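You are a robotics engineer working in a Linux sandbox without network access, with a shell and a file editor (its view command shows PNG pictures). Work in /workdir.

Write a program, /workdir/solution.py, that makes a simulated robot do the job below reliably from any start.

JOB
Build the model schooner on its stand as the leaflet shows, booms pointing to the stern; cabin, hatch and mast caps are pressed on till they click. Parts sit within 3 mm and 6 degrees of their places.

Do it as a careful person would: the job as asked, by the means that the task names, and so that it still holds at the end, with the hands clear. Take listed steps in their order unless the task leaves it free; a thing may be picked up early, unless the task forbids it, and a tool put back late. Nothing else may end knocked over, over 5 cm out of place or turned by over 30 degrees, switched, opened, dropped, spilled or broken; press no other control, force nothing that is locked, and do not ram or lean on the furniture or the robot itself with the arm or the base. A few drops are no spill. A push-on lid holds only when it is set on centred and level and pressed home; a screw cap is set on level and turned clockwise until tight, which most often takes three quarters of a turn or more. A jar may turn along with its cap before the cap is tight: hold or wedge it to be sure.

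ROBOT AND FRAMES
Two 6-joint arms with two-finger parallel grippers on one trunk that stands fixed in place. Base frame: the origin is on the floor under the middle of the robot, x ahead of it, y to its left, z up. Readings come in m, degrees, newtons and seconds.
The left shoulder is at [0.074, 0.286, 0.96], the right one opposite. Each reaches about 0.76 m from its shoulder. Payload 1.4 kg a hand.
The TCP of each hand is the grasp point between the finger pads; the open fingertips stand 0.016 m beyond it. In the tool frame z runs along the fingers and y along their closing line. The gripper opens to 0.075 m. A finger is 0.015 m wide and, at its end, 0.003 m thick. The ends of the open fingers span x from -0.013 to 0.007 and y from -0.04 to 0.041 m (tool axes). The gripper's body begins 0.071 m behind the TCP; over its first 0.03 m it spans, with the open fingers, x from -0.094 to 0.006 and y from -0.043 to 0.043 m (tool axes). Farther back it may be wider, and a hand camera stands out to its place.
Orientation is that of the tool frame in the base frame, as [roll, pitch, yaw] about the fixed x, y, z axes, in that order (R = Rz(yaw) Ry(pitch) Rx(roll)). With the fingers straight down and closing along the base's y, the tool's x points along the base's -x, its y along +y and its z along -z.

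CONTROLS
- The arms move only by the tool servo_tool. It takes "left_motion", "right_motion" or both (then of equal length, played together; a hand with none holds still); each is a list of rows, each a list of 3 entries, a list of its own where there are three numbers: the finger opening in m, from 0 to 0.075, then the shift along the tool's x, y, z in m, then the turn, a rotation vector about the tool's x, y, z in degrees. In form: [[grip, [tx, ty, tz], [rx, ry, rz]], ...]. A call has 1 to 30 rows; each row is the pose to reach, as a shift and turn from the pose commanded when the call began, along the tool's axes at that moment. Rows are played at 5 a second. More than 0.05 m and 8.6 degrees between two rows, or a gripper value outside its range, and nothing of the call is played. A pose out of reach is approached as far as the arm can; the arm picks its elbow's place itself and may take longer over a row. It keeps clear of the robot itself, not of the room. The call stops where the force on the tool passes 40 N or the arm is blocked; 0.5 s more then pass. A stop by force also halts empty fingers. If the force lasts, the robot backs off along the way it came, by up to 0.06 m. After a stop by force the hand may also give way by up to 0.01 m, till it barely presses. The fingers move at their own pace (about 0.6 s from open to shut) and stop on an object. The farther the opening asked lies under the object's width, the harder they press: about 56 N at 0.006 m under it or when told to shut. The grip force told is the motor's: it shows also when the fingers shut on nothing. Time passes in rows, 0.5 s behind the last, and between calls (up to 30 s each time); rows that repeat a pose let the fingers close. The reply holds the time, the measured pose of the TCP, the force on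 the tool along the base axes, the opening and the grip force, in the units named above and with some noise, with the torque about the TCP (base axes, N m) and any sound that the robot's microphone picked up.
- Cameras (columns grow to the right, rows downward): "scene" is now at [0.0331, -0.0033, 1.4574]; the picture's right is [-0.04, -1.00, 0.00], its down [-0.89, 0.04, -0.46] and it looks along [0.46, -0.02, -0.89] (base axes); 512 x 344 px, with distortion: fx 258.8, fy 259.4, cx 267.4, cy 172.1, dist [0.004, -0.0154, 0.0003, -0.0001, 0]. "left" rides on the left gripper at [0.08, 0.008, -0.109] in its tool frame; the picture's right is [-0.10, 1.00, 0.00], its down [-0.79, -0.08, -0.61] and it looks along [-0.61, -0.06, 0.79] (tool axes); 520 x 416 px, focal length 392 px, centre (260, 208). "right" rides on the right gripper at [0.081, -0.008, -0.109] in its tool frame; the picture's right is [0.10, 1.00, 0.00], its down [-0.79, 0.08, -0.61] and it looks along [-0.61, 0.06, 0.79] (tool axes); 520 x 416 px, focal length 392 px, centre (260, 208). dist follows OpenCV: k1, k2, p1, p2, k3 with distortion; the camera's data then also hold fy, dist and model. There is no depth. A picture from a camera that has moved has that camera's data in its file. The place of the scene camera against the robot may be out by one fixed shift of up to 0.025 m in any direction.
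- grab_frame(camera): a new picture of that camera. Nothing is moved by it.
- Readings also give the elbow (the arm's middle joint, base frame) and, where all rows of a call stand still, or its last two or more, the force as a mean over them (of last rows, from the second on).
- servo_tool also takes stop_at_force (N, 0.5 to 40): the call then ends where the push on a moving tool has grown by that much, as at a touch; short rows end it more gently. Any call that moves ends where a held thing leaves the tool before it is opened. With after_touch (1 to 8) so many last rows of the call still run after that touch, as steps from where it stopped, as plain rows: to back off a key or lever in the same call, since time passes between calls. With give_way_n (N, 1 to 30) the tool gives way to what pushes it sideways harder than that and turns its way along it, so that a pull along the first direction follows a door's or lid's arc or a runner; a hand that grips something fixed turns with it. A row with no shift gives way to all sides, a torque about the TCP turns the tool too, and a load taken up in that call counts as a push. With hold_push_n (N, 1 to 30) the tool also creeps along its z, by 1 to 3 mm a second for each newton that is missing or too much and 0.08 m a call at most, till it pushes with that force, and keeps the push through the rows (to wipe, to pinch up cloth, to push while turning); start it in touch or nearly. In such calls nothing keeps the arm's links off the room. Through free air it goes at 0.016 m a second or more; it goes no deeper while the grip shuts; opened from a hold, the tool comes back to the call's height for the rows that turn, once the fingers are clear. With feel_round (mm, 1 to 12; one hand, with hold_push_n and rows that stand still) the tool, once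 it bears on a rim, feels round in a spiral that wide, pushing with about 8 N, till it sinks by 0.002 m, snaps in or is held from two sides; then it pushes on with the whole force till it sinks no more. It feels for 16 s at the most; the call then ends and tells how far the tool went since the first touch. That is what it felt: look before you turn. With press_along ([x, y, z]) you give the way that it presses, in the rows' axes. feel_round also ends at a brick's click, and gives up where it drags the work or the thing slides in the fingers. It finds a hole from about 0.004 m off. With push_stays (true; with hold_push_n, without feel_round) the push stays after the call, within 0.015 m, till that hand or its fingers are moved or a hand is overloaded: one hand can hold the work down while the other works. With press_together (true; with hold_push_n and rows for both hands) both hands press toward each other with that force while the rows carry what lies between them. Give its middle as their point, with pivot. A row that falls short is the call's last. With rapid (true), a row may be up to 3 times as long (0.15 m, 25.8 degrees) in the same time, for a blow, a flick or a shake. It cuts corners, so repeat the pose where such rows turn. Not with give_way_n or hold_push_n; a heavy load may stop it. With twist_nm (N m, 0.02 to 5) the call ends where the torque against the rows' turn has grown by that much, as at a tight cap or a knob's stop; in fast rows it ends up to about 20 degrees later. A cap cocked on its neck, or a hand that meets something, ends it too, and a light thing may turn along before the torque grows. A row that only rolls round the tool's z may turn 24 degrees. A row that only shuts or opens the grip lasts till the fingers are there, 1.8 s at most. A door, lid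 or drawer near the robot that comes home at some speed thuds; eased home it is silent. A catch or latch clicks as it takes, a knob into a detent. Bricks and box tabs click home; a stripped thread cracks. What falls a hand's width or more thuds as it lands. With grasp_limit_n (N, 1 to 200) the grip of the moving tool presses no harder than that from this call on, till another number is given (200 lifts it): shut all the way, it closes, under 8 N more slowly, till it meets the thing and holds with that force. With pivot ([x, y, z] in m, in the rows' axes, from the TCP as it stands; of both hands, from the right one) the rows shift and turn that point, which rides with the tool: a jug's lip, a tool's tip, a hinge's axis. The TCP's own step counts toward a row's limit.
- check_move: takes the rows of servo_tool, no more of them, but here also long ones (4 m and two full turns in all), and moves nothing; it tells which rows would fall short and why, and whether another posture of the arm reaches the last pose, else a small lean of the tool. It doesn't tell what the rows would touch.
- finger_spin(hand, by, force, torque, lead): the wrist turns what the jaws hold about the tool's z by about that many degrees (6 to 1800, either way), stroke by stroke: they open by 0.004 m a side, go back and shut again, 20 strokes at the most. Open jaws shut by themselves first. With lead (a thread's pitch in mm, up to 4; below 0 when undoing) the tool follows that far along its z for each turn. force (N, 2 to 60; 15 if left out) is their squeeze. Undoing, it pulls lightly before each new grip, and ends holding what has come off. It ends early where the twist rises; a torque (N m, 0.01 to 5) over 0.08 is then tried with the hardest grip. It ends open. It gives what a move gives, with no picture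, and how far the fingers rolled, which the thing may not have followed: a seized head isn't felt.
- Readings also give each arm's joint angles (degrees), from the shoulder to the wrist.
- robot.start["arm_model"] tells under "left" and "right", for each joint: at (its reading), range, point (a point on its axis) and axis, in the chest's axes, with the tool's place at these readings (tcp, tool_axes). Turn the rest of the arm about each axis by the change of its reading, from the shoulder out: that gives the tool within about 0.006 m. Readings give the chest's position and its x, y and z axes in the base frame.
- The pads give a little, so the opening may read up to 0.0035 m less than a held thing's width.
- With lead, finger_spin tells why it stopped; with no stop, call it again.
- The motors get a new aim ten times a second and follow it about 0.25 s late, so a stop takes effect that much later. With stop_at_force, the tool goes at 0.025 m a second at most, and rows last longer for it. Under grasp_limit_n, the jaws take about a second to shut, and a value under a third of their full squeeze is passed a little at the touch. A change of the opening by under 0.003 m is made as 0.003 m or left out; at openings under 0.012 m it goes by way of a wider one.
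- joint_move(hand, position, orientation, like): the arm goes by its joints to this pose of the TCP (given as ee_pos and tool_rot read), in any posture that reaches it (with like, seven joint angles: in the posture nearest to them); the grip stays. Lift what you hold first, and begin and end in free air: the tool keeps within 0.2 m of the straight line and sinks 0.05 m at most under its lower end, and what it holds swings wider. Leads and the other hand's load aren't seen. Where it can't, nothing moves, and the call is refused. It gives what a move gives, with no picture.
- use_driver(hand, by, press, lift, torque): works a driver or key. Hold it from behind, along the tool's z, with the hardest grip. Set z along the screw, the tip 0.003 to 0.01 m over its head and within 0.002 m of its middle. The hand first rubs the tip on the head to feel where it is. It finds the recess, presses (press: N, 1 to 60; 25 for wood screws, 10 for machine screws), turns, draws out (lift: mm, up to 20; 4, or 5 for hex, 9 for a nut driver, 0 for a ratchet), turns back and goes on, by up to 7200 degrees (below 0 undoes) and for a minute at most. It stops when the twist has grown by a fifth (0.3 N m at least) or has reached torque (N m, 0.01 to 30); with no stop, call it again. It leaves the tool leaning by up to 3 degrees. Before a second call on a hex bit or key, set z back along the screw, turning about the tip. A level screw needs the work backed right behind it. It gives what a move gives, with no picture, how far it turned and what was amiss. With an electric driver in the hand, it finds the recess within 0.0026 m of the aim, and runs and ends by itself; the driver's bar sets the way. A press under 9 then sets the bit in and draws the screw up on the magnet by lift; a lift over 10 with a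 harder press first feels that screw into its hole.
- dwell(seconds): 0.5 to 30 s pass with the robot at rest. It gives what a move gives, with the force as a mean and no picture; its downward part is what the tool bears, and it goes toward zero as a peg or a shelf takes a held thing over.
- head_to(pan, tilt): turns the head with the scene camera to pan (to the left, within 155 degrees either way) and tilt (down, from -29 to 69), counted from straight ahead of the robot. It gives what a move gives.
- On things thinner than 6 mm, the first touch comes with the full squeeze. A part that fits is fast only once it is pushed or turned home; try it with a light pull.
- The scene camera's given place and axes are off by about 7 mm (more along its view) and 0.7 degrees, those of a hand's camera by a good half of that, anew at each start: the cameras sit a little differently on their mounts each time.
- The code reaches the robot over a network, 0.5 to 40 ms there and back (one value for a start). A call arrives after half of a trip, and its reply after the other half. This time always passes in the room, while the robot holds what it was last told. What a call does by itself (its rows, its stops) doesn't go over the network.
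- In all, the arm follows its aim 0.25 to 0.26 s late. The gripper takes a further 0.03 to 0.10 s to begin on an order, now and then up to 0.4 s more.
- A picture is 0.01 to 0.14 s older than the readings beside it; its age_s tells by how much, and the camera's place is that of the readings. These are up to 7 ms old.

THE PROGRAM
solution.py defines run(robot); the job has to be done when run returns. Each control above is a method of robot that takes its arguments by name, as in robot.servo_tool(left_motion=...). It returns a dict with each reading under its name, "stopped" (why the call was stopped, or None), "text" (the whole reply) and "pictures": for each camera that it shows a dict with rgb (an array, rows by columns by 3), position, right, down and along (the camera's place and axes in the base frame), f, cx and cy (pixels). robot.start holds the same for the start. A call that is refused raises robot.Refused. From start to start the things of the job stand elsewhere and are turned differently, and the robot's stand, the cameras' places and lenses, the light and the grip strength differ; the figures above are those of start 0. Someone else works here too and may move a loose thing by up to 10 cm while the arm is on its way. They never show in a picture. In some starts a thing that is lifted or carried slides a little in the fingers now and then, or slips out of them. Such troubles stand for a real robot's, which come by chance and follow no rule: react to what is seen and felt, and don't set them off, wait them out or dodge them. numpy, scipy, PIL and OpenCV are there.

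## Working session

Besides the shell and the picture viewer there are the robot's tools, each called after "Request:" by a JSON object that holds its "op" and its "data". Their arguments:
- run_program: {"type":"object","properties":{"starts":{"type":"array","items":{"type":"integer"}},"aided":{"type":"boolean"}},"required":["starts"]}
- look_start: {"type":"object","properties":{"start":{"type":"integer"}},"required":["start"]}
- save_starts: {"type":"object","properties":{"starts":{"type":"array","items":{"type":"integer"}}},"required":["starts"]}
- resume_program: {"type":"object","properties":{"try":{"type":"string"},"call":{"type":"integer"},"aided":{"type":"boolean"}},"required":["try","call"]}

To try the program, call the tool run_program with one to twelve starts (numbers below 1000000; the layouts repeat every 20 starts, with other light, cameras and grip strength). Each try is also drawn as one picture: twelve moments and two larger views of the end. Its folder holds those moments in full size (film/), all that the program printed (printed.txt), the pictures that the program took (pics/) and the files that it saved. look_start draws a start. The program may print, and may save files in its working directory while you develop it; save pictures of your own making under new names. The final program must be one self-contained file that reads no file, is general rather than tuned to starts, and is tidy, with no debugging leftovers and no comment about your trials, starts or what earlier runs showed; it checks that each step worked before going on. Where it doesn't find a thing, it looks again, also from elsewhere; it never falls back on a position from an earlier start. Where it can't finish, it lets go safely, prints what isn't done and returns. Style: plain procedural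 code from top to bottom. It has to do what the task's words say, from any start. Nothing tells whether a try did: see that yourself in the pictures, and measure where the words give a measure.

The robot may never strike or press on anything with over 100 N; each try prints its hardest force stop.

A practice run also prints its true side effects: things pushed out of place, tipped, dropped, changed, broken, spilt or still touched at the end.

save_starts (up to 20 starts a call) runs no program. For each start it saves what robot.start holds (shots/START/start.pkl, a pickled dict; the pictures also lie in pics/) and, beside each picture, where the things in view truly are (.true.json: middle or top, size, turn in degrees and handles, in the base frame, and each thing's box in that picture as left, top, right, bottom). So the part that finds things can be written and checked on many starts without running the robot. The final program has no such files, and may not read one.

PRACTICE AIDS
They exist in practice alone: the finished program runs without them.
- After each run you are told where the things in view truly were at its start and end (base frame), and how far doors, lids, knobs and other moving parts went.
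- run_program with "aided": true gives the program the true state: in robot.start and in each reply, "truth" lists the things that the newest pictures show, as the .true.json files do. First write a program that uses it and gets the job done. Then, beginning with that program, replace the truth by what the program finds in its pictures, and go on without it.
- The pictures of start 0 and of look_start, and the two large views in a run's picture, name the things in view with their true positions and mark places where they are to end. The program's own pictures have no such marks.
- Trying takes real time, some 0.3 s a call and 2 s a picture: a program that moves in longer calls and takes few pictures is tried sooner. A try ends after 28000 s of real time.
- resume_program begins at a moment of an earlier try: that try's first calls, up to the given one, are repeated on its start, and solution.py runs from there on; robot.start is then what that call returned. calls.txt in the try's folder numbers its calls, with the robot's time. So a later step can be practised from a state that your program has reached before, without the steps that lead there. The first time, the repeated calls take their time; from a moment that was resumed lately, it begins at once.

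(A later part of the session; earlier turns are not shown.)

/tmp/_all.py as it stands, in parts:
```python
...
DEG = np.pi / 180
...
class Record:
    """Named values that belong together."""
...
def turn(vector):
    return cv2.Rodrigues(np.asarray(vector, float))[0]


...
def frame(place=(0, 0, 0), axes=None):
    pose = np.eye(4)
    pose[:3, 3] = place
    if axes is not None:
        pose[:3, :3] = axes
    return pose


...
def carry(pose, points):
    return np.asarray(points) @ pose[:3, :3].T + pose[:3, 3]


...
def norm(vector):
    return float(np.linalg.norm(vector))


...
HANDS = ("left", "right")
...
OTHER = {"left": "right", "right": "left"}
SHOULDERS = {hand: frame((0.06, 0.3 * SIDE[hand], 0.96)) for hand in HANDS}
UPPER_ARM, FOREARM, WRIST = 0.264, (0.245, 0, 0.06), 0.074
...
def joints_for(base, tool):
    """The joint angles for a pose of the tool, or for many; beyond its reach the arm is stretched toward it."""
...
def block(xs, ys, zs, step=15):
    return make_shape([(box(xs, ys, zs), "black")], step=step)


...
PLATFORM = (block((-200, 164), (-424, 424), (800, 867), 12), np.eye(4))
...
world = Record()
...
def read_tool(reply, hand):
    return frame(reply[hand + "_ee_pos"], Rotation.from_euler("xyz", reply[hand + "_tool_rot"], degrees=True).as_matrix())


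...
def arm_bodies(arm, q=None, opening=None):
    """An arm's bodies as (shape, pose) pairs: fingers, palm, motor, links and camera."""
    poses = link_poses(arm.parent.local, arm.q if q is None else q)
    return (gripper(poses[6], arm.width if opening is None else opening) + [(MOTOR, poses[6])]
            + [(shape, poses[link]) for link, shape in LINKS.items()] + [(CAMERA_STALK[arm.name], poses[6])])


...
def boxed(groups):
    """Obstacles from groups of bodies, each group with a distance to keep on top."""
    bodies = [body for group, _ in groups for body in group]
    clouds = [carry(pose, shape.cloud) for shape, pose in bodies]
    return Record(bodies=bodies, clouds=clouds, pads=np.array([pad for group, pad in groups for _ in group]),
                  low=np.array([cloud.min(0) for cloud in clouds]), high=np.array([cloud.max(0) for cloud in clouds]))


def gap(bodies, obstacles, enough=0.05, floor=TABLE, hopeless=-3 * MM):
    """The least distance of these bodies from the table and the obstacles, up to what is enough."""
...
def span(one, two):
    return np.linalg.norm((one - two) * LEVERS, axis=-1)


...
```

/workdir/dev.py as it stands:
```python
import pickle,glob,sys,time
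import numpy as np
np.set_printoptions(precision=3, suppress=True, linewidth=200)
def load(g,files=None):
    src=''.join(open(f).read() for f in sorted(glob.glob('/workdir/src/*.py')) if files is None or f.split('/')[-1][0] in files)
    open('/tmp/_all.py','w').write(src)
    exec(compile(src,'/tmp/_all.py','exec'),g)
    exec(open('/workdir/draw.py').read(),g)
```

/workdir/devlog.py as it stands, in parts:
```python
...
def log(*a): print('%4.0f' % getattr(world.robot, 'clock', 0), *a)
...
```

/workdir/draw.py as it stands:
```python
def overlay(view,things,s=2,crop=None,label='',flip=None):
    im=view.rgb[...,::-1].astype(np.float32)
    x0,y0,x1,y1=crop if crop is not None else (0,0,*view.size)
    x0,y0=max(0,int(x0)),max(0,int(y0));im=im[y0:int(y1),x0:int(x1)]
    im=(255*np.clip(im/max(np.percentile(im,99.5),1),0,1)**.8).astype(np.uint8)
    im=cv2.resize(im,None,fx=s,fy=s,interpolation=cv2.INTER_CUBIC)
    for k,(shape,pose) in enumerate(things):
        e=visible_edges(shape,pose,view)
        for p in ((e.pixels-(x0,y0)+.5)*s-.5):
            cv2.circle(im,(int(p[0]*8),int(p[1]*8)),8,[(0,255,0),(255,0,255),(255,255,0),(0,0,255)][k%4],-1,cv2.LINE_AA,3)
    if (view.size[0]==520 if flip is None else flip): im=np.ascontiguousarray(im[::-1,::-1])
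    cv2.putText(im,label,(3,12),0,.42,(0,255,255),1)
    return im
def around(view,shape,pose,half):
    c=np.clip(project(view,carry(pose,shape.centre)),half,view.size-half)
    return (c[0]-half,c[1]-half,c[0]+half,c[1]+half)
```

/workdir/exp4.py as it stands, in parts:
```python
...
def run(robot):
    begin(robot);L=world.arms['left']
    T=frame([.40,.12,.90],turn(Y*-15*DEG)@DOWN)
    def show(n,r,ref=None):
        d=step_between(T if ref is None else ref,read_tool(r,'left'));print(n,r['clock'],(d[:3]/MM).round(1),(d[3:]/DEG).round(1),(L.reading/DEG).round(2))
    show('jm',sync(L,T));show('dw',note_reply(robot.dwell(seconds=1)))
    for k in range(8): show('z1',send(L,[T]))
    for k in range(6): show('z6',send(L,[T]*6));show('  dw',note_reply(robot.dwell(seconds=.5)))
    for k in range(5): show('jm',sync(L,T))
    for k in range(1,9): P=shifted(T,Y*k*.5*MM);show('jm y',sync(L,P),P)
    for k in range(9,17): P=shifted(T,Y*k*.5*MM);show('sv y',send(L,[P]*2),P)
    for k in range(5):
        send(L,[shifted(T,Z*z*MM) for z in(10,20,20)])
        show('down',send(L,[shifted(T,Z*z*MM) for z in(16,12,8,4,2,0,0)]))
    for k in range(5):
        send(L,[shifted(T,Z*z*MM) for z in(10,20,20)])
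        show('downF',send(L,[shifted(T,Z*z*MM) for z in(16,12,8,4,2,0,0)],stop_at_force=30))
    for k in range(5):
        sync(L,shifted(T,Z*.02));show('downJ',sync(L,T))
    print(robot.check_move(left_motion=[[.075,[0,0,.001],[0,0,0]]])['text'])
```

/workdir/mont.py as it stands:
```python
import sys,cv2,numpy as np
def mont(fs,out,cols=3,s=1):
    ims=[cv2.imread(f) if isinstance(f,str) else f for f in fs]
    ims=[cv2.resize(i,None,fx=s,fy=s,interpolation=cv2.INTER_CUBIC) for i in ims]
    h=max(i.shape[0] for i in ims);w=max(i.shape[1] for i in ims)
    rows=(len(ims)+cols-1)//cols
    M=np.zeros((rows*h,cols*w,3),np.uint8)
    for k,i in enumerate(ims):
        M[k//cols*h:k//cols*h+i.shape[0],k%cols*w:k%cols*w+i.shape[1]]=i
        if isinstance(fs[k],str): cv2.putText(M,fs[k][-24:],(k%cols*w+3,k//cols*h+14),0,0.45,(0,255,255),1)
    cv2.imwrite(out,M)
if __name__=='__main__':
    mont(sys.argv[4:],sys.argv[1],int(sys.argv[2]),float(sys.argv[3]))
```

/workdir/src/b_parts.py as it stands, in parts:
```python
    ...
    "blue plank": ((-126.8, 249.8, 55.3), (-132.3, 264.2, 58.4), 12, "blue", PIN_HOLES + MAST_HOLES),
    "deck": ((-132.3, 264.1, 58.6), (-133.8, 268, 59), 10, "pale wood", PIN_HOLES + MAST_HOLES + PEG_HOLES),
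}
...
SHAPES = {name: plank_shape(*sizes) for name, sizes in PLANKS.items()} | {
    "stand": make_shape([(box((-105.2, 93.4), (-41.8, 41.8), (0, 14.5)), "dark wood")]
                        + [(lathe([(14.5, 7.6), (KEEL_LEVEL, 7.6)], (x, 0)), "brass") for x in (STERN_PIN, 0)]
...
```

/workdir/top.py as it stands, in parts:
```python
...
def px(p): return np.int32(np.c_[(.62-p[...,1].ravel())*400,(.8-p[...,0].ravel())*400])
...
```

View /workdir/v/a.png

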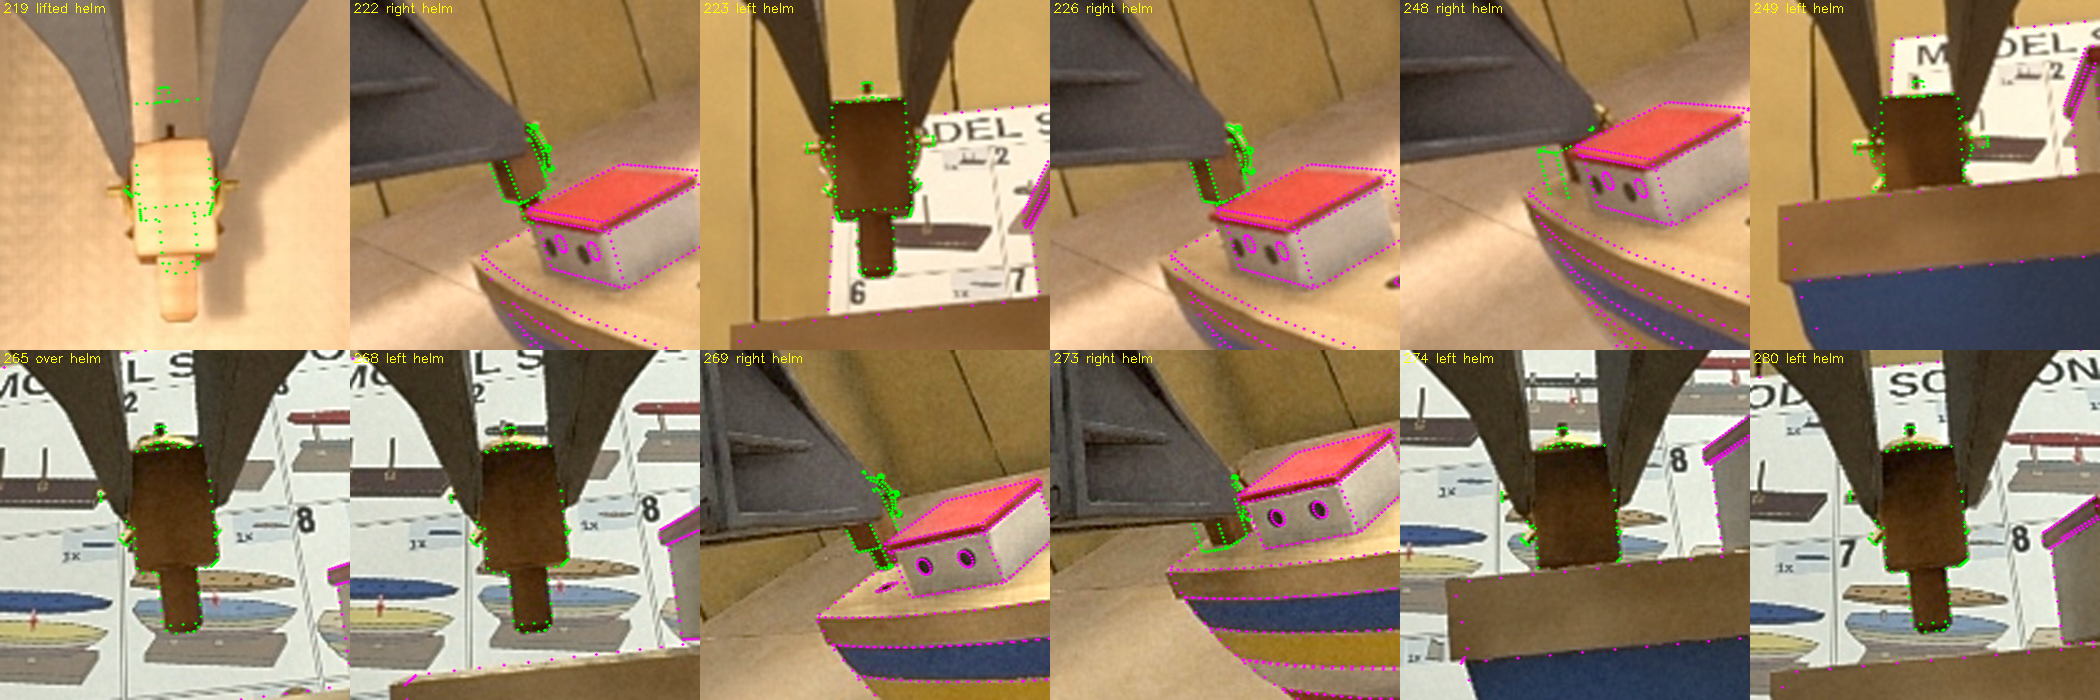

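```bash
cd /workdir; export OMP_NUM_THREADS=1 OPENBLAS_NUM_THREADS=1; cat fake.py | cut -c1-200; cat oracle.py | cut -c1-220 | head -50; grep -h -E "dragged|touched" runs/015_start157/printed.txt | head -6; grep -h "site" runs/015_*/printed.txt | paste - - - - 
```

```text
"""fake.py layout.. : kinematic dry run of the whole job with the true layout"""
import sys,pickle,time,os,numpy as np
from scipy.spatial.transform import Rotation
g={};exec(compile(open('/workdir/solution.py').read(),'/workdir/solution.py','exec'),g);globals().update({k:v for k,v in g.items() if k!='__name__'})
class Fake:
    class Refused(Exception):pass
    def __init__(s,n):
        s.start=pickle.load(open(f'/workdir/shots/{n}/start.pkl','rb'));s.T={h:read_tool(s.start,h) for h in HANDS};s.w={h:.075 for h in HANDS};s.t=0;s.hold=0
        s.m={h:inverse(s.T[h])@make_view(s.start['pictures'][h]).pose for h in HANDS}
    def reply(s):
        s.t+=.5;r=dict(stopped=None,text='',clock=s.t,left_force=0,right_force=0)
        for h in HANDS: r.update({h+'_ee_pos':s.T[h][:3,3],h+'_tool_rot':Rotation.from_matrix(s.T[h][:3,:3]).as_euler('xyz',degrees=True),h+'_width':s.w[h]})
        return r
    def servo_tool(s,**k):
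        for h in HANDS:
            if h+'_motion' in k:
                last=np.eye(4)
                for w,t,r in k[h+'_motion']:
                    T=frame(t,turn(np.radians(r)));d=step_between(last,T);last=T;s.t+=.2
                    assert norm(d[:3])<.05 and norm(d[3:])<np.radians(8.6),d
                s.T[h]=s.T[h]@T;s.w[h]=max(w,s.hold-.001)
        return s.reply()
    def joint_move(s,hand,position,orientation): s.T[hand]=frame(position,Rotation.from_euler('xyz',orientation,degrees=True).as_matrix());return s.reply()
    def head_to(s,**k):return s.reply()
def true_pose(t):
    k=TRUE[t['name']];sh=SHAPES[k];R=turn(Z*t['yaw']*DEG);ti=t['tilt']
    if ti>3: R=R@(turn(Y*ti*DEG) if k in('cask',) or k=='bowsprit' and ti<20 else turn(-Y*ti*DEG) if k=='helm' else turn(X*ti*DEG))
    P=frame(t['centre']-R@sh.centre,R)
    if k=='bowsprit' and ti<20: P=shifted(P,Z*(TABLE-carry(P,sh.corners)[:,2].min()))
    if k in PLANKS or k=='stand': P[2,3]=TABLE
    return P
def setup(n):
    T=pickle.load(open('/workdir/v/layouts.pkl','rb'))[n]
    m=sorted([t for t in T if t['name']=='model mast'],key=lambda t:-t['centre'][1])[0]
    add_thing('tray',frame([*m['centre'][:2],TRAY_TOP],turn(Z*(m['yaw']+90)*DEG)),spread(1,1));stock_tray()
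    for t in T:
        if TRUE[t['name']] not in('mast','jib','small gaff'):
            th=add_thing(TRUE[t['name']],true_pose(t),spread(1,1))
            if th.name=='large gaff': th.socket=next((p for p in tray_stations(th.name) if norm(step_between(pose_of(p),pose_of(th))[:3])<.005),None)
    far=max(carry(p,s.corners)[:,0].max() for s,p in placed(world.things))
    add_thing('leaflet',frame((max(.68,far-.1),0,TABLE)),spread(1,1));note_walls()
    for k in SMALL+BIG:
        while is_missing(k):
            g['world'].table=np.array([[1.,0,-.6]]);world.site=frame((.42,0,TABLE),turn(-Z*1.6));th=add_thing(k,np.eye(4),spread(1,1));th.local=free_stations(th,1)[0].local;print('made up',k)
    for a in world.arms.values(): park(a)
def fake_look(arm,*slips):
    world.robot.pics+=1
    for t in world.things: t.misses=0
    return Record(pose=pose_of(arm.camera),camera=arm.camera,fits={t:Record(good=True,score=1) for t in world.things})
def fake_grasp(thing,plan): world.robot._robot.hold=plan.width;return grasp(thing,plan)
def fake_press(arm,clicks): world.clicks+=1
def fake_let_go(thing,socket):
    if socket: arm=thing.parent;glide(arm,tool_for(thing,socket,0))
    let_go(thing,socket)
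def quiet(*a):
    if VERB or not str(a[0]).startswith('  ') and a[0]!='FITTED': log(*a)
VERB=os.environ.get('V')
g.update(look=fake_look,say=lambda *a:0,report_seat=lambda *a:0,grasp=fake_grasp,press=fake_press,let_go=fake_let_go,log=quiet,aim_for=lambda arm,q,push:np.clip(q-(arm.errors*error_terms(arm,q)).sum(0
if __name__=='__main__':
    os.chdir('/tmp')
    for n in map(int,sys.argv[1:]):
        print('=== layout',n);g['look_round']=lambda:setup(n);g['print']=lambda *a:(print(*a,flush=True) if str(a[0]).strip(".") else 0);run(Fake(n))
import dev;dev.load(globals());from dev import *
import json,os
KEY={'model stand':'stand','model cask':'cask','model bowsprit':'bowsprit','model cabin':'cabin','cargo hatch':'hatch','model mast':'mast','large gaff sail':'large gaff','small gaff sail':'small gaff','jib sail':'jib','m
def layout(n):
    if not os.path.exists('v/layouts.pkl'):
        A={k:{} for k in range(20)}
        def add(k,ts):
            for t in ts or []:
                if t['name'] in KEY and not any(u['name']==t['name'] and (norm(np.subtract(u['centre'],t['centre']))<.03 or KEY[t['name']] not in ROUND) for u in A[k].values()): A[k][len(A[k])]=t
        for k in range(20):
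            for f in glob.glob(f'shots/{k}/pics/*.true.json'): add(k,json.load(open(f))['things'])
        for d in sorted(glob.glob('runs/01*/log.pkl')):
            for l in pickle.load(open(d,'rb'))[:60]: add(int(d.split('start')[1].split('/')[0])%20,l['reply'].get('truth'))
        pickle.dump({k:list(v.values()) for k,v in A.items()},open('v/layouts.pkl','wb'))
    return pickle.load(open('v/layouts.pkl','rb'))[n]
def true_pose(t):
    k=KEY[t['name']];sh=SHAPES[k];R=turn(Z*t['yaw']*DEG);ti=t['tilt']
    if ti>3: R=R@(turn(Y*ti*DEG) if k in('cask',) or k=='bowsprit' and ti<20 else turn(-Y*ti*DEG) if k=='helm' else turn(X*ti*DEG))
    P=frame(t['centre']-R@sh.centre,R)
    if k=='bowsprit' and ti<20: P=shifted(P,Z*(TABLE-carry(P,sh.corners)[:,2].min()))
    if k in PLANKS or k=='stand': P[2,3]=TABLE
    return P
def setup(n):
    begin(Record(start=pickle.load(open(f'shots/{n}/start.pkl','rb'))));T=layout(n);world.fitted={}
    for a in world.arms.values(): a.reading=PARKED-a.errors[0];update_arm(a)
    def add(k,P,d=0): world.things.append(add_node(k,P,spread(1,1),shape=SHAPES[k],depth=d))
    m=sorted([t for t in T if t['name']=='model mast'],key=lambda t:-t['centre'][1])[0]
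    tray=frame([*m['centre'][:2],TRAY_TOP],turn(Z*(m['yaw']+90)*DEG));add('tray',tray)
    for k,p,d in TRAY_SEATS: add(k,tray@frame(np.array([*p,0])*MM,turn(-Z*np.pi/2)),d*MM)
    for t in T:
        if KEY[t['name']] not in('mast','jib','small gaff'): add(KEY[t['name']],true_pose(t))
    world.table=ConvexHull(np.vstack([carry(p,s.corners)[:,:2] for s,p in placed(world.things)])).equations
    world.fixtures.append((block((0,900),(0,50),(740,1400),40),frame(Y*max(.46,max(carry(p,s.corners)[:,1].max() for s,p in placed(world.things))+.02))))
    world.fitted['stand']=named('stand')[0]
if __name__=='__main__':
    for n in range(20):
        setup(n);print(n,len(world.things),[k for k in SHAPES if len(named(k))<1+(k in ROUND) and k!='leaflet'])
    for n in GRIPS:
        t=time.time();g=grips_of(n);print(n,len(g.poses),np.percentile(g.costs,[0,10,50,90]),round(time.time()-t,1))
 494   touched [1.  0.3 1.2]
 500   dragged [-83.9  33.8  -0.8] [-83.1  34.4   0. ]
 525   touched [ 1.3 -0.1  2.7]
 528   dragged [-28.9  10.9  -1.3] [-27.7  11.5   0. ]
 550   touched [ 0.7 -0.4  2. ]
 555   dragged [-24.4  57.6  -0.5] [-23.   55.4   0. ]
 306 site [447.5 -40.1] -71 3.0	 408 site [477.7 -54.5] -82 3.6	 303 site [479.5  25.5] -91 4.5	 278 site [468.4 139.2] -84 7.1
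 296 site [438.1  86.2] -104 4.4	 322 site [470.  111.2] -75 8.1	 494 site [441.2  19.2] -90 4.8	 374 site [459.8  13.6] -90 5.2
 312 site [408.3  24.2] -90 1.7	 297 site [470.3  59.3] -79 3.5	 277 site [421.2  34.9] -82 4.9	 295 site [426.2   7.1] -96 1.5
```

```bash
cd /workdir; export OMP_NUM_THREADS=1 OPENBLAS_NUM_THREADS=1; cat > wmap.py <<'E'
"""top view of things (name, pose) -> image"""
import numpy as np,cv2
COL={'black':(40,40,40),'red':(40,40,220),'white':(255,255,255),'yellow':(0,220,240),'blue':(200,100,40),'green':(40,160,40),'pale wood':(150,200,230),'wood':(60,120,190),'dark wood':(40,60,110),'brass':(0,170,230),'cloth':(255,0,255)}
def wmap(g,things,label,k=480,fix=()):
    im=np.full((int(.75*k),int(1.1*k),3),170,np.uint8);px=lambda p:np.int32(np.c_[(.52-p[:,1])*k,(.88-p[:,0])*k])
    for x in np.arange(.2,.9,.1): cv2.line(im,*map(tuple,px(np.array([[x,-1],[x,1]])).tolist()),(155,155,155))
    for y in(.3,-.3):
        for r in(.5,.6): cv2.circle(im,px(np.array([[.05,y]]))[0].tolist(),int(r*k),(130,130,130))
    B=[(g['carry'](p,s.points),s.colour,n) for n,p,*_ in things for s in g['SHAPES'][n].solids]
    for pts,c,n in sorted(B,key=lambda b:b[0][:,2].max()):
        if n=='leaflet': cv2.polylines(im,[cv2.convexHull(px(pts))],True,(255,255,255))
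        else: cv2.fillConvexPoly(im,cv2.convexHull(px(pts)),COL[c])
    cv2.putText(im,label,(3,14),0,.5,(0,0,0));return im
if __name__=='__main__':
    import dev;dev.load(globals());from dev import *;from mont import mont
    mont([wmap(globals(),pickle.load(open(f,'rb'))['things'],f[5:-10]) for a in sys.argv[1:] for f in sorted(glob.glob('runs/%s*/world.pkl'%a))],'v/a.png',4)
E
python wmap.py 015
```

```text
(no output)
```

View /workdir/v/a.png

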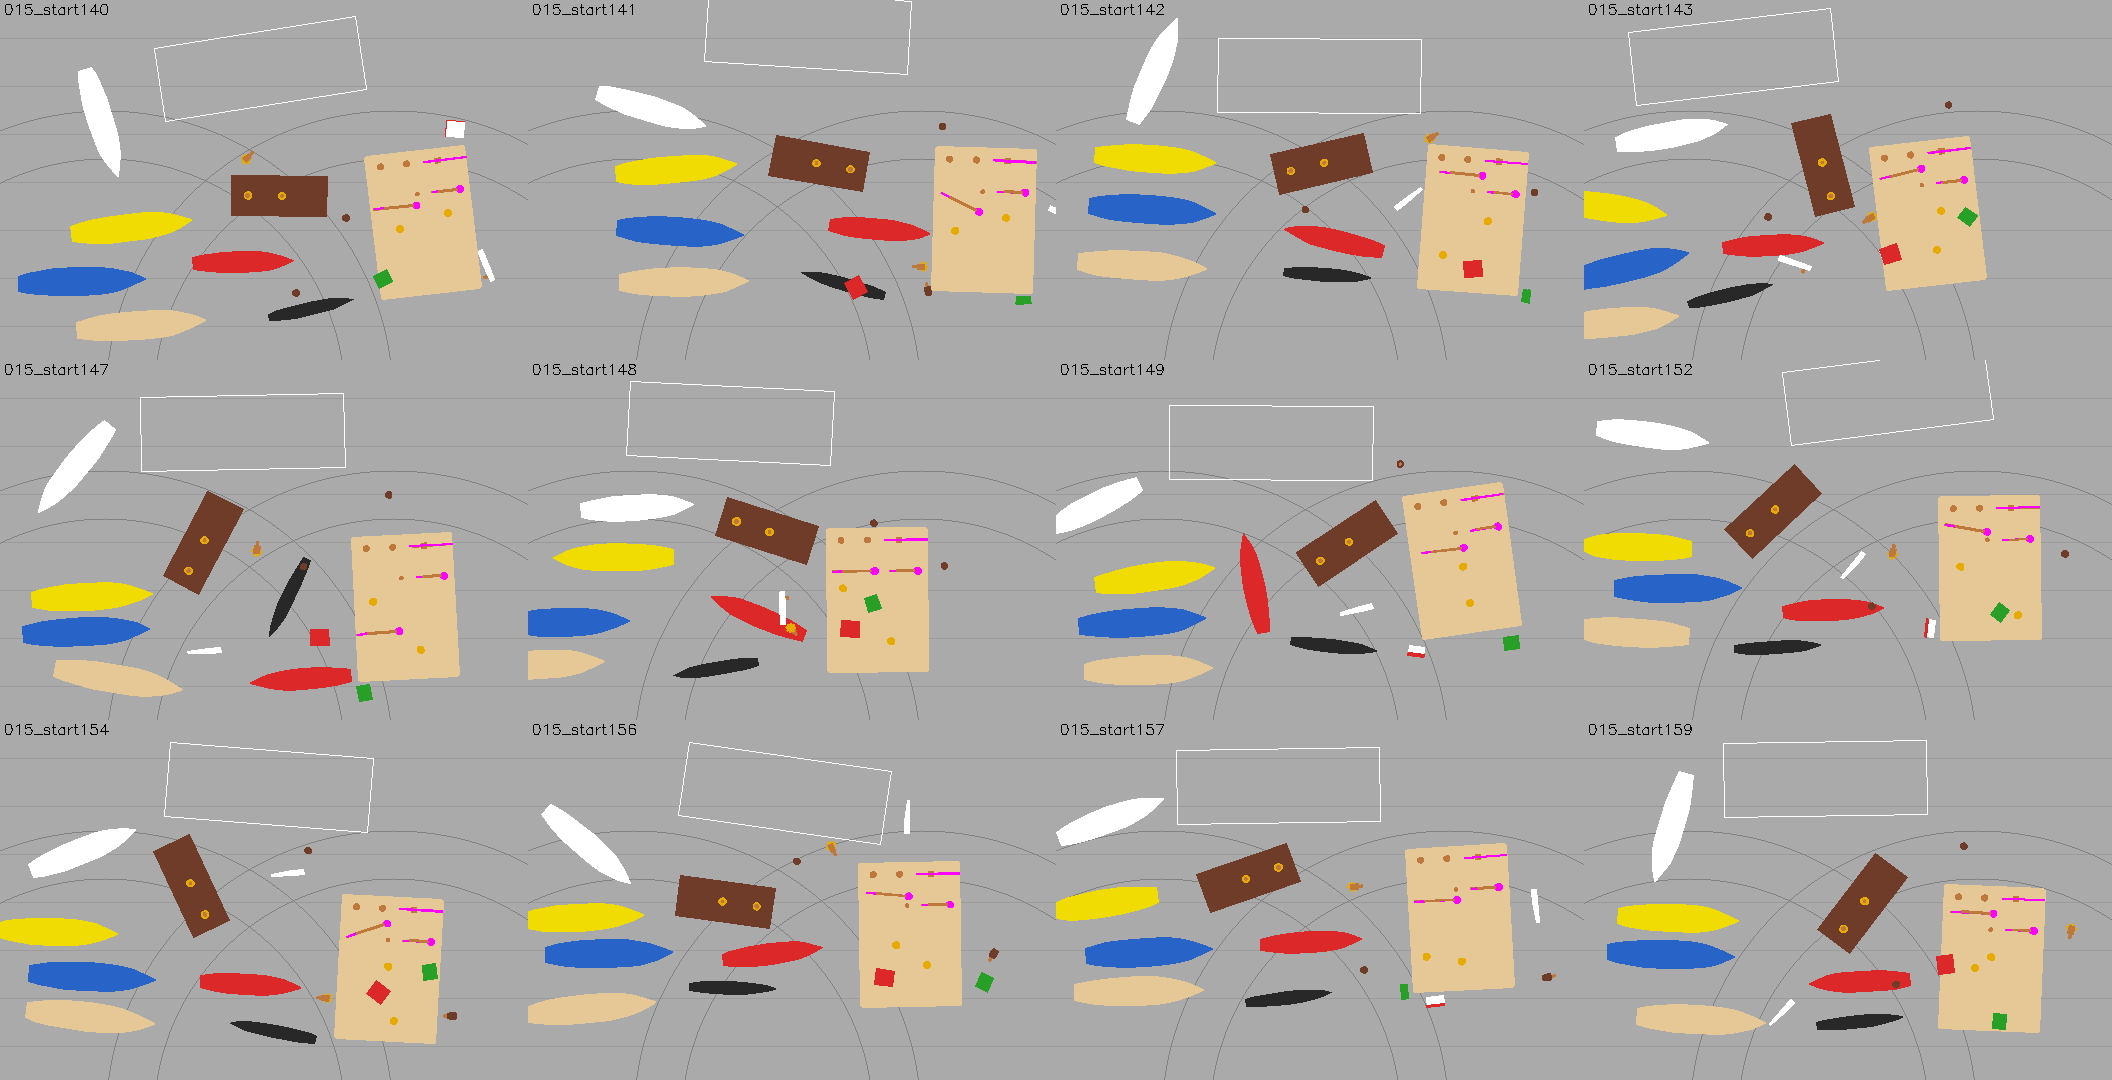

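```bash
cd /workdir; export OMP_NUM_THREADS=1 OPENBLAS_NUM_THREADS=1; cat > short.py <<'E'
"""short.py RUNGLOB: calls whose rows fell short"""
import dev;dev.load(globals());from dev import *
np.set_printoptions(precision=0,suppress=True)
for d in sorted(glob.glob('runs/%s*'%sys.argv[1])):
    L=pickle.load(open(d+'/log.pkl','rb'));last=-99
    for e in L:
        r=e['reply']
        if e['call']!='servo_tool':continue
        h='left' if 'left_motion' in e['kw'] else 'right';row=e['kw'][h+'_motion'][-1]
        aim=e['command'][h]@frame(row[1],turn(np.radians(row[2])));T=read_tool(r,h);q=joints_for(SHOULDERS[h],aim);q1=joints_for(SHOULDERS[h],T)
        head=r['text'].split('clock')[0].strip().replace('\n',' ')
        if ('reach' in head or 'clear' in head or span(q,q1)>.03 and norm(r[h+'_force'])<9) and r['clock']>last+20 and 'blocked' not in head:
            print(d[-3:],round(r['clock']),h,'aim',aim[:3,3]*1000,q/DEG,'off',(q1-q)/DEG,head[-90:]);last=r['clock']
E
python short.py 015 | cut -c1-230
```

```text
142 1069 left aim [444.  96. 846.] [-27.  42. -14.  53.  -8.  21.] off [ 0. -3. -2. -1.  0.  0.] 
142 1146 right aim [334.   3. 693.] [ 62.  75. -28.  71. -49. 107.] off [ -0. -10.  -3.   6. -33.  -1.] 
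142 1302 left aim [424.  22. 891.] [-36.  38. -16.  52.  -0.  -9.] off [ 0.  3. -0.  1. -1. -0.] 
143 1447 right aim [462. 125. 799.] [ 56.  54.   7. -37. -38.  15.] off [-0. -2. -1. -5. -1.  1.] 
143 1479 left aim [459. 139. 843.] [-23.  44. -16.  57.  -4.  28.] off [-0. -3. -1. -1.  1.  1.] 
143 1806 left aim [417. 252. 832.] [-18.  16.  70. -59.  27. -14.] off [-0. -2.  0. -4.  1.  1.] 
147 653 left aim [ 215. -186.  794.] [-72.  66. -45.  59.  -4.  11.] off [ 2. -3.  3. -1. -1. -3.] 
147 762 left aim [675. 344. 791.] [ 11.  77. -61.  44. -33.  37.] off [-0.  5. -9.  5.  0.  0.] 
147 1205 left aim [446. 156. 846.] [-19.  40. -10.  57.   7. -42.] off [-0. -3. -1. -0. -0. -0.] 
147 1452 right aim [ 193. -256.  924.] [  45.  -35.   53.   74.   -7. -105.] off [ 2.  6. -5.  1. -1.  5.] 
147 1621 right aim [ 184. -219.  807.] [21.  3. 58. 34.  8. 10.] off [ -1.  -5.  -8.  11.  -1. -13.] 
148 901 left aim [560. 319. 788.] [  1.  74. -61.  82. -12.  84.] off [-0. -2.  3. -1.  0. -0.] 
148 1535 right aim [ 140. -299.  938.] [-21. -37.  49.  76.  13.  -9.] off [-3.  8. -7.  1.  1. 12.] 
152 1560 left aim [460.  84. 843.] [-27.  54. -33.  66.  -4.   2.] off [ 0. -3. -1.  0.  0.  0.] 
152 1591 left aim [457.  81. 842.] [-29.  53. -32.  67.  -7.  33.] off [ 0. -3. -1. -0.  1.  0.] 
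152 1652 left aim [460.  83. 843.] [-27.  55. -36.  68.  -4.   1.] off [ 0. -3. -1.  0.  0.  0.] 
154 854 right aim [399.  76. 823.] [ 46.  58. -36.  58.  15. -43.] off [-0. -3. -2. -1.  1.  0.] 
156 880 left aim [433. 144. 829.] [-16.  30.  12.  35. -28.  56.] off [-0. -3. -2. -2. -2.  0.] 
156 1177 right aim [451.  46. 814.] [ 53.  44.  25. -42. -40.   8.] off [-0. -3. -1. -4. -1. -0.] 
156 1212 left aim [457.  56. 838.] [-30.  54. -33.  68.   9. -63.] off [ 0. -3. -1.  0. -0. -0.] 
156 1253 right aim [454.  41. 813.] [ 52.  45.  27. -49. -40.   6.] off [-0. -2. -1. -5. -1.  2.] 
156 1276 left aim [459.  43. 892.] [-33.  49. -36.  69.  11. -43.] off [-0. -2.  4. -2. -0.  0.] 
159 327 left aim [431.  15. 794.] [-33.  46.  -5.  37. -27.  61.] off [ 0. -3. -2.  1. -1. -1.] 
159 1089 right aim [428.  63. 826.] [ 43.  54. -29.  49.  15. -38.] off [-0. -4. -2. -1.  0. -0.] 
159 1126 left aim [439.  74. 844.] [-30.  49. -24.  65.  11. -54.] off [ 0. -3. -2. -0. -0.  0.] 
159 1159 left aim [439.  72. 844.] [-30.  50. -26.  63.   1. -14.] off [ 0. -3. -2.  0.  0.  0.] 
159 1189 left aim [441.  71. 844.] [-30.  52. -30.  66.   2. -15.] off [ 0. -3. -1.  0.  0.  0.] 
159 1223 left aim [436.  74. 844.] [-30.  47. -22.  59.  -1.  -5.] off [ 0. -3. -2. -0.  0.  0.] 
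159 1325 left aim [419.  16. 790.] [-52.  41.  41. -52.  42. -12.] off [ 0. -3. -2. -8.  2. -0.] 
159 1898 right aim [ 446.   45. 1053.] [ 49.  35. -41.  62. -33.  47.] off [ 0. -2.  3. -2. -0. -0.] 
```

```bash
cd /workdir; export OMP_NUM_THREADS=1 OPENBLAS_NUM_THREADS=1; cat > cl.py <<'E'
"""cl.py RUN t0 t1 ...: aims and readings of joints per call"""
import dev;dev.load(globals());from dev import *
np.set_printoptions(precision=0,suppress=True)
a=sys.argv[1:]
for run,t0,t1 in zip(a[::3],a[1::3],a[2::3]):
    for e in pickle.load(open('runs/'+run+'/log.pkl','rb')):
        r=e['reply']
        if e['call']!='servo_tool' or not float(t0)<=r['clock']<=float(t1):continue
        h='left' if 'left_motion' in e['kw'] else 'right';row=e['kw'][h+'_motion'][-1]
        aim=e['command'][h]@frame(row[1],turn(np.radians(row[2])));T=read_tool(r,h);q=joints_for(SHOULDERS[h],aim);q1=joints_for(SHOULDERS[h],T)
        print(run[-3:],round(r['clock']),h[0],len(e['kw'][h+'_motion']),aim[:3,3]*1000,q/DEG,'off',((q1-q)/DEG).round(1).tolist(),'F',np.array(r[h+'_force']),'other',np.array(r[OTHER[h]+'_ee_pos'])*1000)
E
python cl.py 015_start147 646 655 015_start147 1445 1455 015_start147 1617 1624 015_start148 1530 1537 015_start156 1271 1278 015_start159 1893 1901;  python - <<'E'
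import pickle
L=pickle.load(open('/workdir/runs/015_start147/log.pkl','rb'))
print([e['reply']['text'][:260] for e in L if 652<e['reply'].get('clock',0)<654][:1])
E
```

```text
147 646 l 22 [355. 101. 884.] [-20.   6.  39.  17. -17. -57.] off [0.3, 0.7, -0.1, -0.6, -0.3, 0.4] F [ 2. -0. -0.] other [ 397. -309. 1244.]
147 653 l 21 [ 215. -186.  794.] [-72.  66. -45.  59.  -4.  11.] off [1.9, -2.7, 2.9, -1.3, -0.8, -2.9] F [-2.  5.  0.] other [ 397. -309. 1244.]
147 654 l 3 [ 216. -186.  795.] [-72.  66. -45.  59.  -4.  11.] off [1.9, -2.7, 2.9, -1.2, -1.0, -2.6] F [-2.  4.  0.] other [ 397. -309. 1244.]
147 1447 r 27 [ 351. -147.  932.] [ 44.  19.   8.  69. -17. -76.] off [-0.4, -0.6, -0.3, -0.1, 0.6, 0.2] F [1. 0. 0.] other [ 396.  289. 1238.]
147 1448 r 4 [ 255. -169.  946.] [ 53.   8.  20.  80. -13. -76.] off [-0.4, 0.1, -0.0, -0.1, -0.5, -0.2] F [ 1.  1. -0.] other [ 396.  289. 1238.]
147 1452 r 6 [ 193. -256.  924.] [  45.  -35.   53.   74.   -7. -105.] off [2.1, 6.3, -5.0, 1.2, -1.1, 5.3] F [0. 1. 1.] other [ 396.  289. 1238.]
147 1453 r 3 [ 194. -255.  924.] [  45.  -35.   53.   73.   -7. -105.] off [1.3, 6.2, -5.0, 1.3, -1.1, 4.5] F [ 0.  1. -1.] other [ 396.  289. 1238.]
147 1621 r 16 [ 184. -219.  807.] [21.  3. 58. 34.  8. 10.] off [-1.2, -5.0, -7.5, 11.0, -0.9, -13.0] F [ 0. -1.  0.] other [ 394.  290. 1239.]
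147 1622 r 3 [ 183. -219.  807.] [21.  3. 57. 34.  8. 10.] off [-1.2, -5.0, -7.5, 10.8, -0.9, -12.9] F [1. 1. 1.] other [ 394.  290. 1239.]
148 1530 r 14 [ 334. -460.  969.] [-46.  18.   2.  80.  16.  76.] off [0.1, 0.4, 0.0, -0.4, 0.3, 0.3] F [ 2. -1.  0.] other [287. 248. 976.]
148 1535 r 20 [ 140. -299.  938.] [-21. -37.  49.  76.  13.  -9.] off [-3.4, 7.7, -6.8, 0.6, 0.7, 12.0] F [-0.  0.  0.] other [287. 248. 976.]
148 1536 r 3 [ 140. -298.  938.] [-21. -37.  49.  76.  13.  -9.] off [-3.4, 7.7, -6.8, 0.6, 0.7, 12.0] F [ 1. -2.  1.] other [287. 248. 976.]
156 1272 r 21 [ 393. -310. 1236.] [ -1. -26.   5.  36.  -1.  -5.] off [-0.2, 0.7, -0.1, -0.3, 0.3, 0.2] F [ 1.  1. -1.] other [ 396.  297. 1250.]
156 1276 l 15 [459.  43. 892.] [-33.  49. -36.  69.  11. -43.] off [-0.4, -2.4, 4.3, -1.7, -0.1, 0.0] F [-1.  1. -0.] other [ 397. -310. 1235.]
156 1277 l 3 [461.  45. 892.] [-32.  49. -36.  69.  10. -43.] off [-0.6, -2.3, 4.2, -1.6, 0.4, 0.0] F [-3.  3. -1.] other [ 397. -310. 1235.]
159 1893 r 12 [ 445.   36. 1039.] [ 48.  32. -34.  58. -34.  47.] off [0.6, -0.7, 1.1, -0.6, -0.2, -0.0] F [2. 3. 2.] other [338. 186. 932.]
159 1895 r 7 [ 439.   39. 1028.] [ 49.  33. -33.  59. -33.  48.] off [0.3, -1.1, 0.2, -1.7, -0.7, -0.0] F [2. 2. 6.] other [338. 185. 932.]
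159 1898 r 5 [ 446.   45. 1053.] [ 49.  35. -41.  62. -33.  47.] off [0.2, -2.2, 3.5, -1.7, -0.2, -0.2] F [-2. -3. -2.] other [338. 186. 932.]
159 1900 r 9 [ 444.   38. 1054.] [ 49.  35. -40.  63. -35.  47.] off [0.7, -0.2, 1.6, -0.1, 0.7, 0.1] F [3. 4. 2.] other [338. 186. 932.]
['clock: 653.3\nleft_ee_pos: [0.2262, -0.1817, 0.8054]\nleft_tool_rot: [-176.4, 11.8, 102.1]\nleft_force: [-1.7, 4.8, 0.1]\nleft_wrist_torque: [-0.02, 0.01, 0.01]\nleft_width: 0.0446\nleft_grasp_force: 0.1\nleft_joint angles: [69.9, 63.0, 0.0, 47.8, 58.0, 84.8, -7.9]\nl']
```

```bash
cd /workdir; export OMP_NUM_THREADS=1 OPENBLAS_NUM_THREADS=1; cat > t51.py <<'E'
import dev;dev.load(globals());from dev import *
np.set_printoptions(precision=0,suppress=True)
PL=boxed([([PLATFORM],0)]);out=[]
for d in sorted(glob.glob('runs/01[2-5]*')):
    try:L=pickle.load(open(d+'/log.pkl','rb'))
    except Exception:continue
    last=-99
    for e in L:
        r=e['reply']
        if e['call']!='servo_tool':continue
        h='left' if 'left_motion' in e['kw'] else 'right';row=e['kw'][h+'_motion'][-1]
        aim=e['command'][h]@frame(row[1],turn(np.radians(row[2])));T=read_tool(r,h);q=joints_for(SHOULDERS[h],aim);q1=joints_for(SHOULDERS[h],T)
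        if T[0,3]>.33:continue
        A=Record(parent=Record(local=SHOULDERS[h]),name=h,q=q1,width=r[h+'_width']);B=arm_bodies(A)
        g=np.array([gap([b],PL,.09,floor=0) for b in B])*1000
        base=boxed([([(block((-40,40),(-40,40),(-95,30)),SHOULDERS[k]) for k in HANDS],0)]);gb=np.array([gap([B[k]],base,.09,floor=0) for k in(0,1,2,3,7)])*1000
        if (g.min()<16 or gb.min()<25 or span(q,q1)>.03) and r['clock']>last+12:
            out.append((g.min(),'%s %d %s %s plat %.0f body %d | base %.0f body %d | short %.0f'%(d[-3:],r['clock'],h[0],T[:3,3]*1000,g.min(),g.argmin(),gb.min(),gb.argmin(),span(q,q1)*1000)));last=r['clock']
for o in sorted(out):print(o[1])
E
python t51.py | head -40
```

```text
147 694 l [ 213. -171.  798.] plat 2 body 1 | base 59 body 1 | short 5
147 665 l [ 218. -198.  764.] plat 7 body 1 | base 60 body 1 | short 7
147 1569 r [ 194. -124.  761.] plat 8 body 7 | base 90 body 0 | short 9
147 707 l [ 218. -184.  780.] plat 9 body 2 | base 65 body 1 | short 11
140 810 l [218. 217. 771.] plat 9 body 7 | base 80 body 4 | short 8
154 359 l [229. -57. 800.] plat 9 body 2 | base 90 body 0 | short 8
147 1555 r [ 192. -220.  801.] plat 9 body 0 | base 38 body 4 | short 6
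156 1391 r [307. 217. 799.] plat 12 body 7 | base 90 body 0 | short 11
147 1396 r [ 193. -240.  772.] plat 12 body 2 | base 49 body 4 | short 19
147 1797 r [ 290. -123.  800.] plat 12 body 7 | base 67 body 4 | short 7
147 653 l [ 226. -182.  805.] plat 13 body 1 | base 71 body 1 | short 40
159 769 l [301. -12. 792.] plat 13 body 1 | base 90 body 0 | short 13
148 645 l [307. 225. 760.] plat 13 body 7 | base 90 body 4 | short 6
147 1620 r [ 207. -227.  846.] plat 23 body 0 | base 16 body 4 | short 97
149 475 r [ 224. -381.  834.] plat 40 body 0 | base 22 body 4 | short 9
154 266 r [ 257. -324.  842.] plat 47 body 7 | base 23 body 4 | short 5
114 85 l [136. 382. 942.] plat 49 body 0 | base 13 body 2 | short 6
147 1451 r [ 201. -246.  936.] plat 53 body 1 | base 8 body 0 | short 76
148 1534 r [ 166. -303.  958.] plat 59 body 1 | base 26 body 1 | short 100
```

```bash
cd /workdir; export OMP_NUM_THREADS=1 OPENBLAS_NUM_THREADS=1; cat > t52.py <<'E'
import dev;dev.load(globals());from dev import *
np.set_printoptions(precision=0,suppress=True);R=[]
for d in sorted(glob.glob('runs/01[2-5]*')):
    try:L=pickle.load(open(d+'/log.pkl','rb'))
    except Exception:continue
    for e in L:
        r=e['reply']
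        if e['call']!='servo_tool':continue
        h='left' if 'left_motion' in e['kw'] else 'right';T=read_tool(r,h);q=joints_for(SHOULDERS[h],T)
        row=e['kw'][h+'_motion'][-1];qa=joints_for(SHOULDERS[h],e['command'][h]@frame(row[1],turn(np.radians(row[2]))))
        out=UPPER_ARM*np.sin(q[1])+FOREARM[0]*np.cos(q[1]+q[2])+FOREARM[2]*np.sin(q[1]+q[2])
        cam=norm((carry(T,(.09,0,-.12))-SHOULDERS[h][:3,3])[:2]);tip=norm((T[:3,3]-SHOULDERS[h][:3,3])[:2])
        R.append((int(d[-3:]),r['clock'],*q/DEG,out*1000,cam*1000,tip*1000,span(q,qa)*1000))
R=np.array(R)
for k in (3,8,9,10): print(k);print(R[np.argsort(R[:,k])][:14:2])
E
python t52.py
```

```text
3
[[ 149. 1453.   42.  -39.   52.   28.    9.   50.   87.  168.  269.    3.]
 [ 149. 1764.   47.  -38.   68.    1.    7.   36.   80.  162.  287.    4.]
 [ 115.   74.    6.  -37.   51.   52.  -10.  -98.   92.  218.  222.    4.]
 [ 141.  112.   58.  -35.   45.   65.    2.  105.  101.  227.  201.    3.]
 [ 159.  909.   64.  -33.   67.   -1.  -23.   56.   94.  224.  305.    6.]
 [ 113.   79.   -6.  -31.   40.   72.   19.   40.  115.  108.  158.    6.]
 [ 148. 1536.  -24.  -29.   43.   77.   14.    3.  123.   19.  106.  100.]]
8
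[[ 149. 1764.   47.  -38.   68.    1.    7.   36.   80.  162.  287.    4.]
 [ 149. 1534.   -3.  -27.    6.   30.    3.    1.   84.  204.  336.    4.]
 [ 149.  501.   -2.  -28.    7.   28.    2.    1.   86.  207.  338.    9.]
 [ 149. 1367.   -3.  -27.    6.   30.    3.    1.   86.  205.  337.    5.]
 [ 149. 1453.   42.  -39.   52.   28.    9.   50.   87.  168.  269.    3.]
 [ 156.   83.   10.  -38.   52.   55.   -1. -102.   88.  221.  209.    5.]
 [ 113.   51.   -0.  -26.    4.   32.   -1.   -3.   89.  204.  338.    5.]]
9
[[ 148. 1535.  -24.  -29.   43.   77.   14.    3.  123.   19.  106.  100.]
 [ 147. 1021.  -10.  -18.   35.   80.   -3.    3.  169.   42.  117.    7.]
 [ 159.   72.  -31.  -18.   33.   76.   20.   -2.  172.   56.  152.    4.]
 [ 157.   97.    4.  -18.   35.   74.    8.    9.  168.   61.  146.    6.]
 [ 152.   98.   18.  -14.   27.   77.   15.    1.  189.   77.  172.    5.]
 [ 147. 1622.   20.   -2.   50.   45.    7.   -3.  199.   79.  164.   96.]
 [ 147. 1628.   20.    2.   50.   47.    9.    8.  207.   82.  151.   83.]]
10
[[ 149.   84.   16.  -28.   41.   78.   -0.   24.  129.   60.  105.    6.]
 [ 148. 1535.  -24.  -29.   43.   77.   14.    3.  123.   19.  106.  100.]
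 [ 147. 1021.  -10.  -18.   35.   80.   -3.    3.  169.   42.  117.    7.]
 [ 148.   68.   14.  -25.   42.   70.    5.  -32.  141.   83.  132.    4.]
 [ 147. 1559.   32.   31.   42.   42.   -3.    5.  265.  113.  143.    7.]
 [ 147. 1562.   32.   31.   42.   42.   -3.    4.  265.  113.  144.    6.]
 [ 147. 1398.   24.   25.   48.   37.   10.  -38.  241.  138.  145.   29.]]
```

```bash
cd /workdir; export OMP_NUM_THREADS=1 OPENBLAS_NUM_THREADS=1; s(){ sed 's/  */ /g' | cut -c1-105; }; awk '$1>=645 && $1<=830' runs/015_start148/printed.txt | grep -v -E "survey|grip miss|TROUBLE|slipped|THINGS" | s; echo; awk '$1>=1412 && $1<=1700' runs/015_start142/printed.txt | grep -E "legs|drag|confirm|inspect|put" | s | head -30; echo; grep -h inspect runs/015_start149/printed.txt | s | tail -n +7 | head -20; python - <<'E'
import pickle
W=pickle.load(open('runs/015_start149/world.pkl','rb'));print([(t['name'],t['centre'],t['tilt']) for t in W['truth'] if 'cask' in t['name'] or 'helm' in t['name']])
E
```

```text
 647 put [ 0.7 -0.9 -1. -0.2 -0. 0. ]
 651 #95 put down bowspr 0.58/0.89/111 s1 n8 err [-10 10 -5]
 651 burden helm
 665 #96 touch helm 0.41/0.66/66 s0 n4 err [-4 2 -1]
 673 touched [-0.2 -0.2 0.4]
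 676 dragged [-38. -15.8 -4.4] [-27.7 -11.5 0. ]
 687 #97 confirm helm BAD 0.27/0.44/67 s2 n6 err [ 0 12 -12]
 693 #98 confirm helm BAD 0.25/0.41/76 s12 n9 bad yellow red pl blue p stand deck err [ 0 12 -12]
 734 inspect helm [277.9 -40.5 748.3] #103 #104 helm 0.33/0.57/10 helm 0.26/0.44/2
 750 inspect helm [278.2 -39.9 748.5] #105 #106 helm 0.33/0.56/9 helm 0.29/0.48/5
 819 inspect helm [279.1 -39.6 748.7] #121 #122 helm 0.32/0.55/9 helm 0.28/0.49/4
 819 red plank left legs 1 value 4.4 width 42.7 tilt 14 to [468.3 112.5 779.4]

1412 mast right legs 1 value 6.1 width 7.5 tilt 71 to [538.4 -60.1 747. ]
1455 put [-0.7 2.8 9.2 0.9 -0.4 0.6]
1460 #229 put down mast 0.57/0.94/142 s2 n3 bad leafle err [11 13 0]
1479 dragged [ 34.9 -43.4 -13.8] [ 42.4 -42.4 0. ]
1492 #231 confirm helm BAD 0.03/0.04/74 s1 n5 err [-20 67 0]
1497 #232 confirm helm BAD 0.09/0.10/80 s5 n7 bad leafle err [-20 67 0]
1535 inspect helm [ 586.6 -302.3 748.7] #235 #236 helm 0.53/0.78/16 helm 0.48/0.71/10
1554 dragged [ 35.6 -41.5 -12.5] [ 42.4 -42.4 0. ]
1566 #238 confirm helm BAD 0.14/0.14/62 s9 n7 bad leafle err [-19 53 2]
1573 #239 confirm helm BAD 0.13/0.15/79 s11 n10 bad leafle err [-19 53 2]
1603 inspect helm [ 587.2 -305.3 748.5] #242 #243 helm 0.29/0.50/5 helm 0.27/0.47/2

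 269 inspect cabin [433.3 246.6 769.9] #34 #35 cabin 0.12/0.38/-11 cabin 0.13/0.36/-11
 282 inspect hatch [ 281.1 -430. 753.5] #36 #37 hatch 0.39/0.75/24 hatch 0.35/0.69/23
 294 inspect bowsprit [ 360.9 -136. 748.8] #38 #39 bowsprit 0.67/1.01/75 bowsprit 0.50/0.83/47
 310 inspect cap [ 440.7 -333.4 765.3] #40 #41 cap 0.79/1.06/28 cap 0.37/0.66/12
 328 inspect cap [ 367.1 -355.4 765.1] #42 #43 cap 0.49/0.63/11 cap 0.28/0.45/3
 339 inspect cask [ 481.3 -443.2 749.4] #44 #45 cask 0.36/0.48/3 cask 0.18/0.35/-4
 357 inspect cask [ 657.6 -196. 748.9] #46 #47 cask 0.51/0.75/18 cask 0.43/0.63/9
 370 inspect cask [ 584. -372.7 771.5] #48 #49 cask 0.15/0.12/-1 helm 0.27/0.30/-1
 383 inspect helm [ 580.7 -356.8 772.5] #50 #51 cask 0.20/0.20/-2 cask 0.20/0.19/-3
 460 inspect cabin [ 281.2 -237. 758.2] #66 #67 cabin 0.38/0.65/25 cabin 0.26/0.52/9
 470 inspect cask [ 480.9 -554.6 747.2] #68 #69 cask 0.26/0.40/1 cask 0.19/0.31/-2
 481 inspect cask [ 228.3 -373.7 747.7] #70 #71 cask 0.09/0.12/-9 cask 0.07/0.10/-12
 494 inspect helm [ 483. -555.3 745.6] #72 #73 cask 0.36/0.54/7 cask 0.25/0.39/0
 805 inspect cask [ 672.7 -189.1 748.7] #142 #143 cask 0.41/0.64/11 cask 0.34/0.47/5
 816 inspect cask [ 643.1 -309. 747.5] #144 #145 helm 0.22/0.39/4 helm 0.23/0.32/1
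 861 inspect cask [ 486.5 -556.3 747.2] #153 #154 cask 0.31/0.50/5 cask 0.29/0.42/3
 876 inspect cask [405. 65. 765.3] #155 #156 cask 0.19/0.48/2 cask 0.17/0.38/-3
 888 inspect cask [ 633.3 -321.6 747.3] #157 #158 helm 0.30/0.47/5 helm 0.26/0.39/1
[('model helm', [0.623, -0.331, 0.747], 90), ('model cask', [0.661, -0.217, 0.753], 0), ('model cask', [0.476, -0.449, 0.753], 0), ('model cask', [0.472, -0.557, 0.747], 96)]
```

```bash
cd /workdir; export OMP_NUM_THREADS=1 OPENBLAS_NUM_THREADS=1; python shv.py 2.2 9 015_start148 103:50 104:50 015_start142 242:50 243:50 015_start149 42:50 43:50 44:50 45:50 46:50 68:50 69:50 72:50 73:50 142:50 144:50 145:50 157:50 158:50
```

```text
(no output)
```

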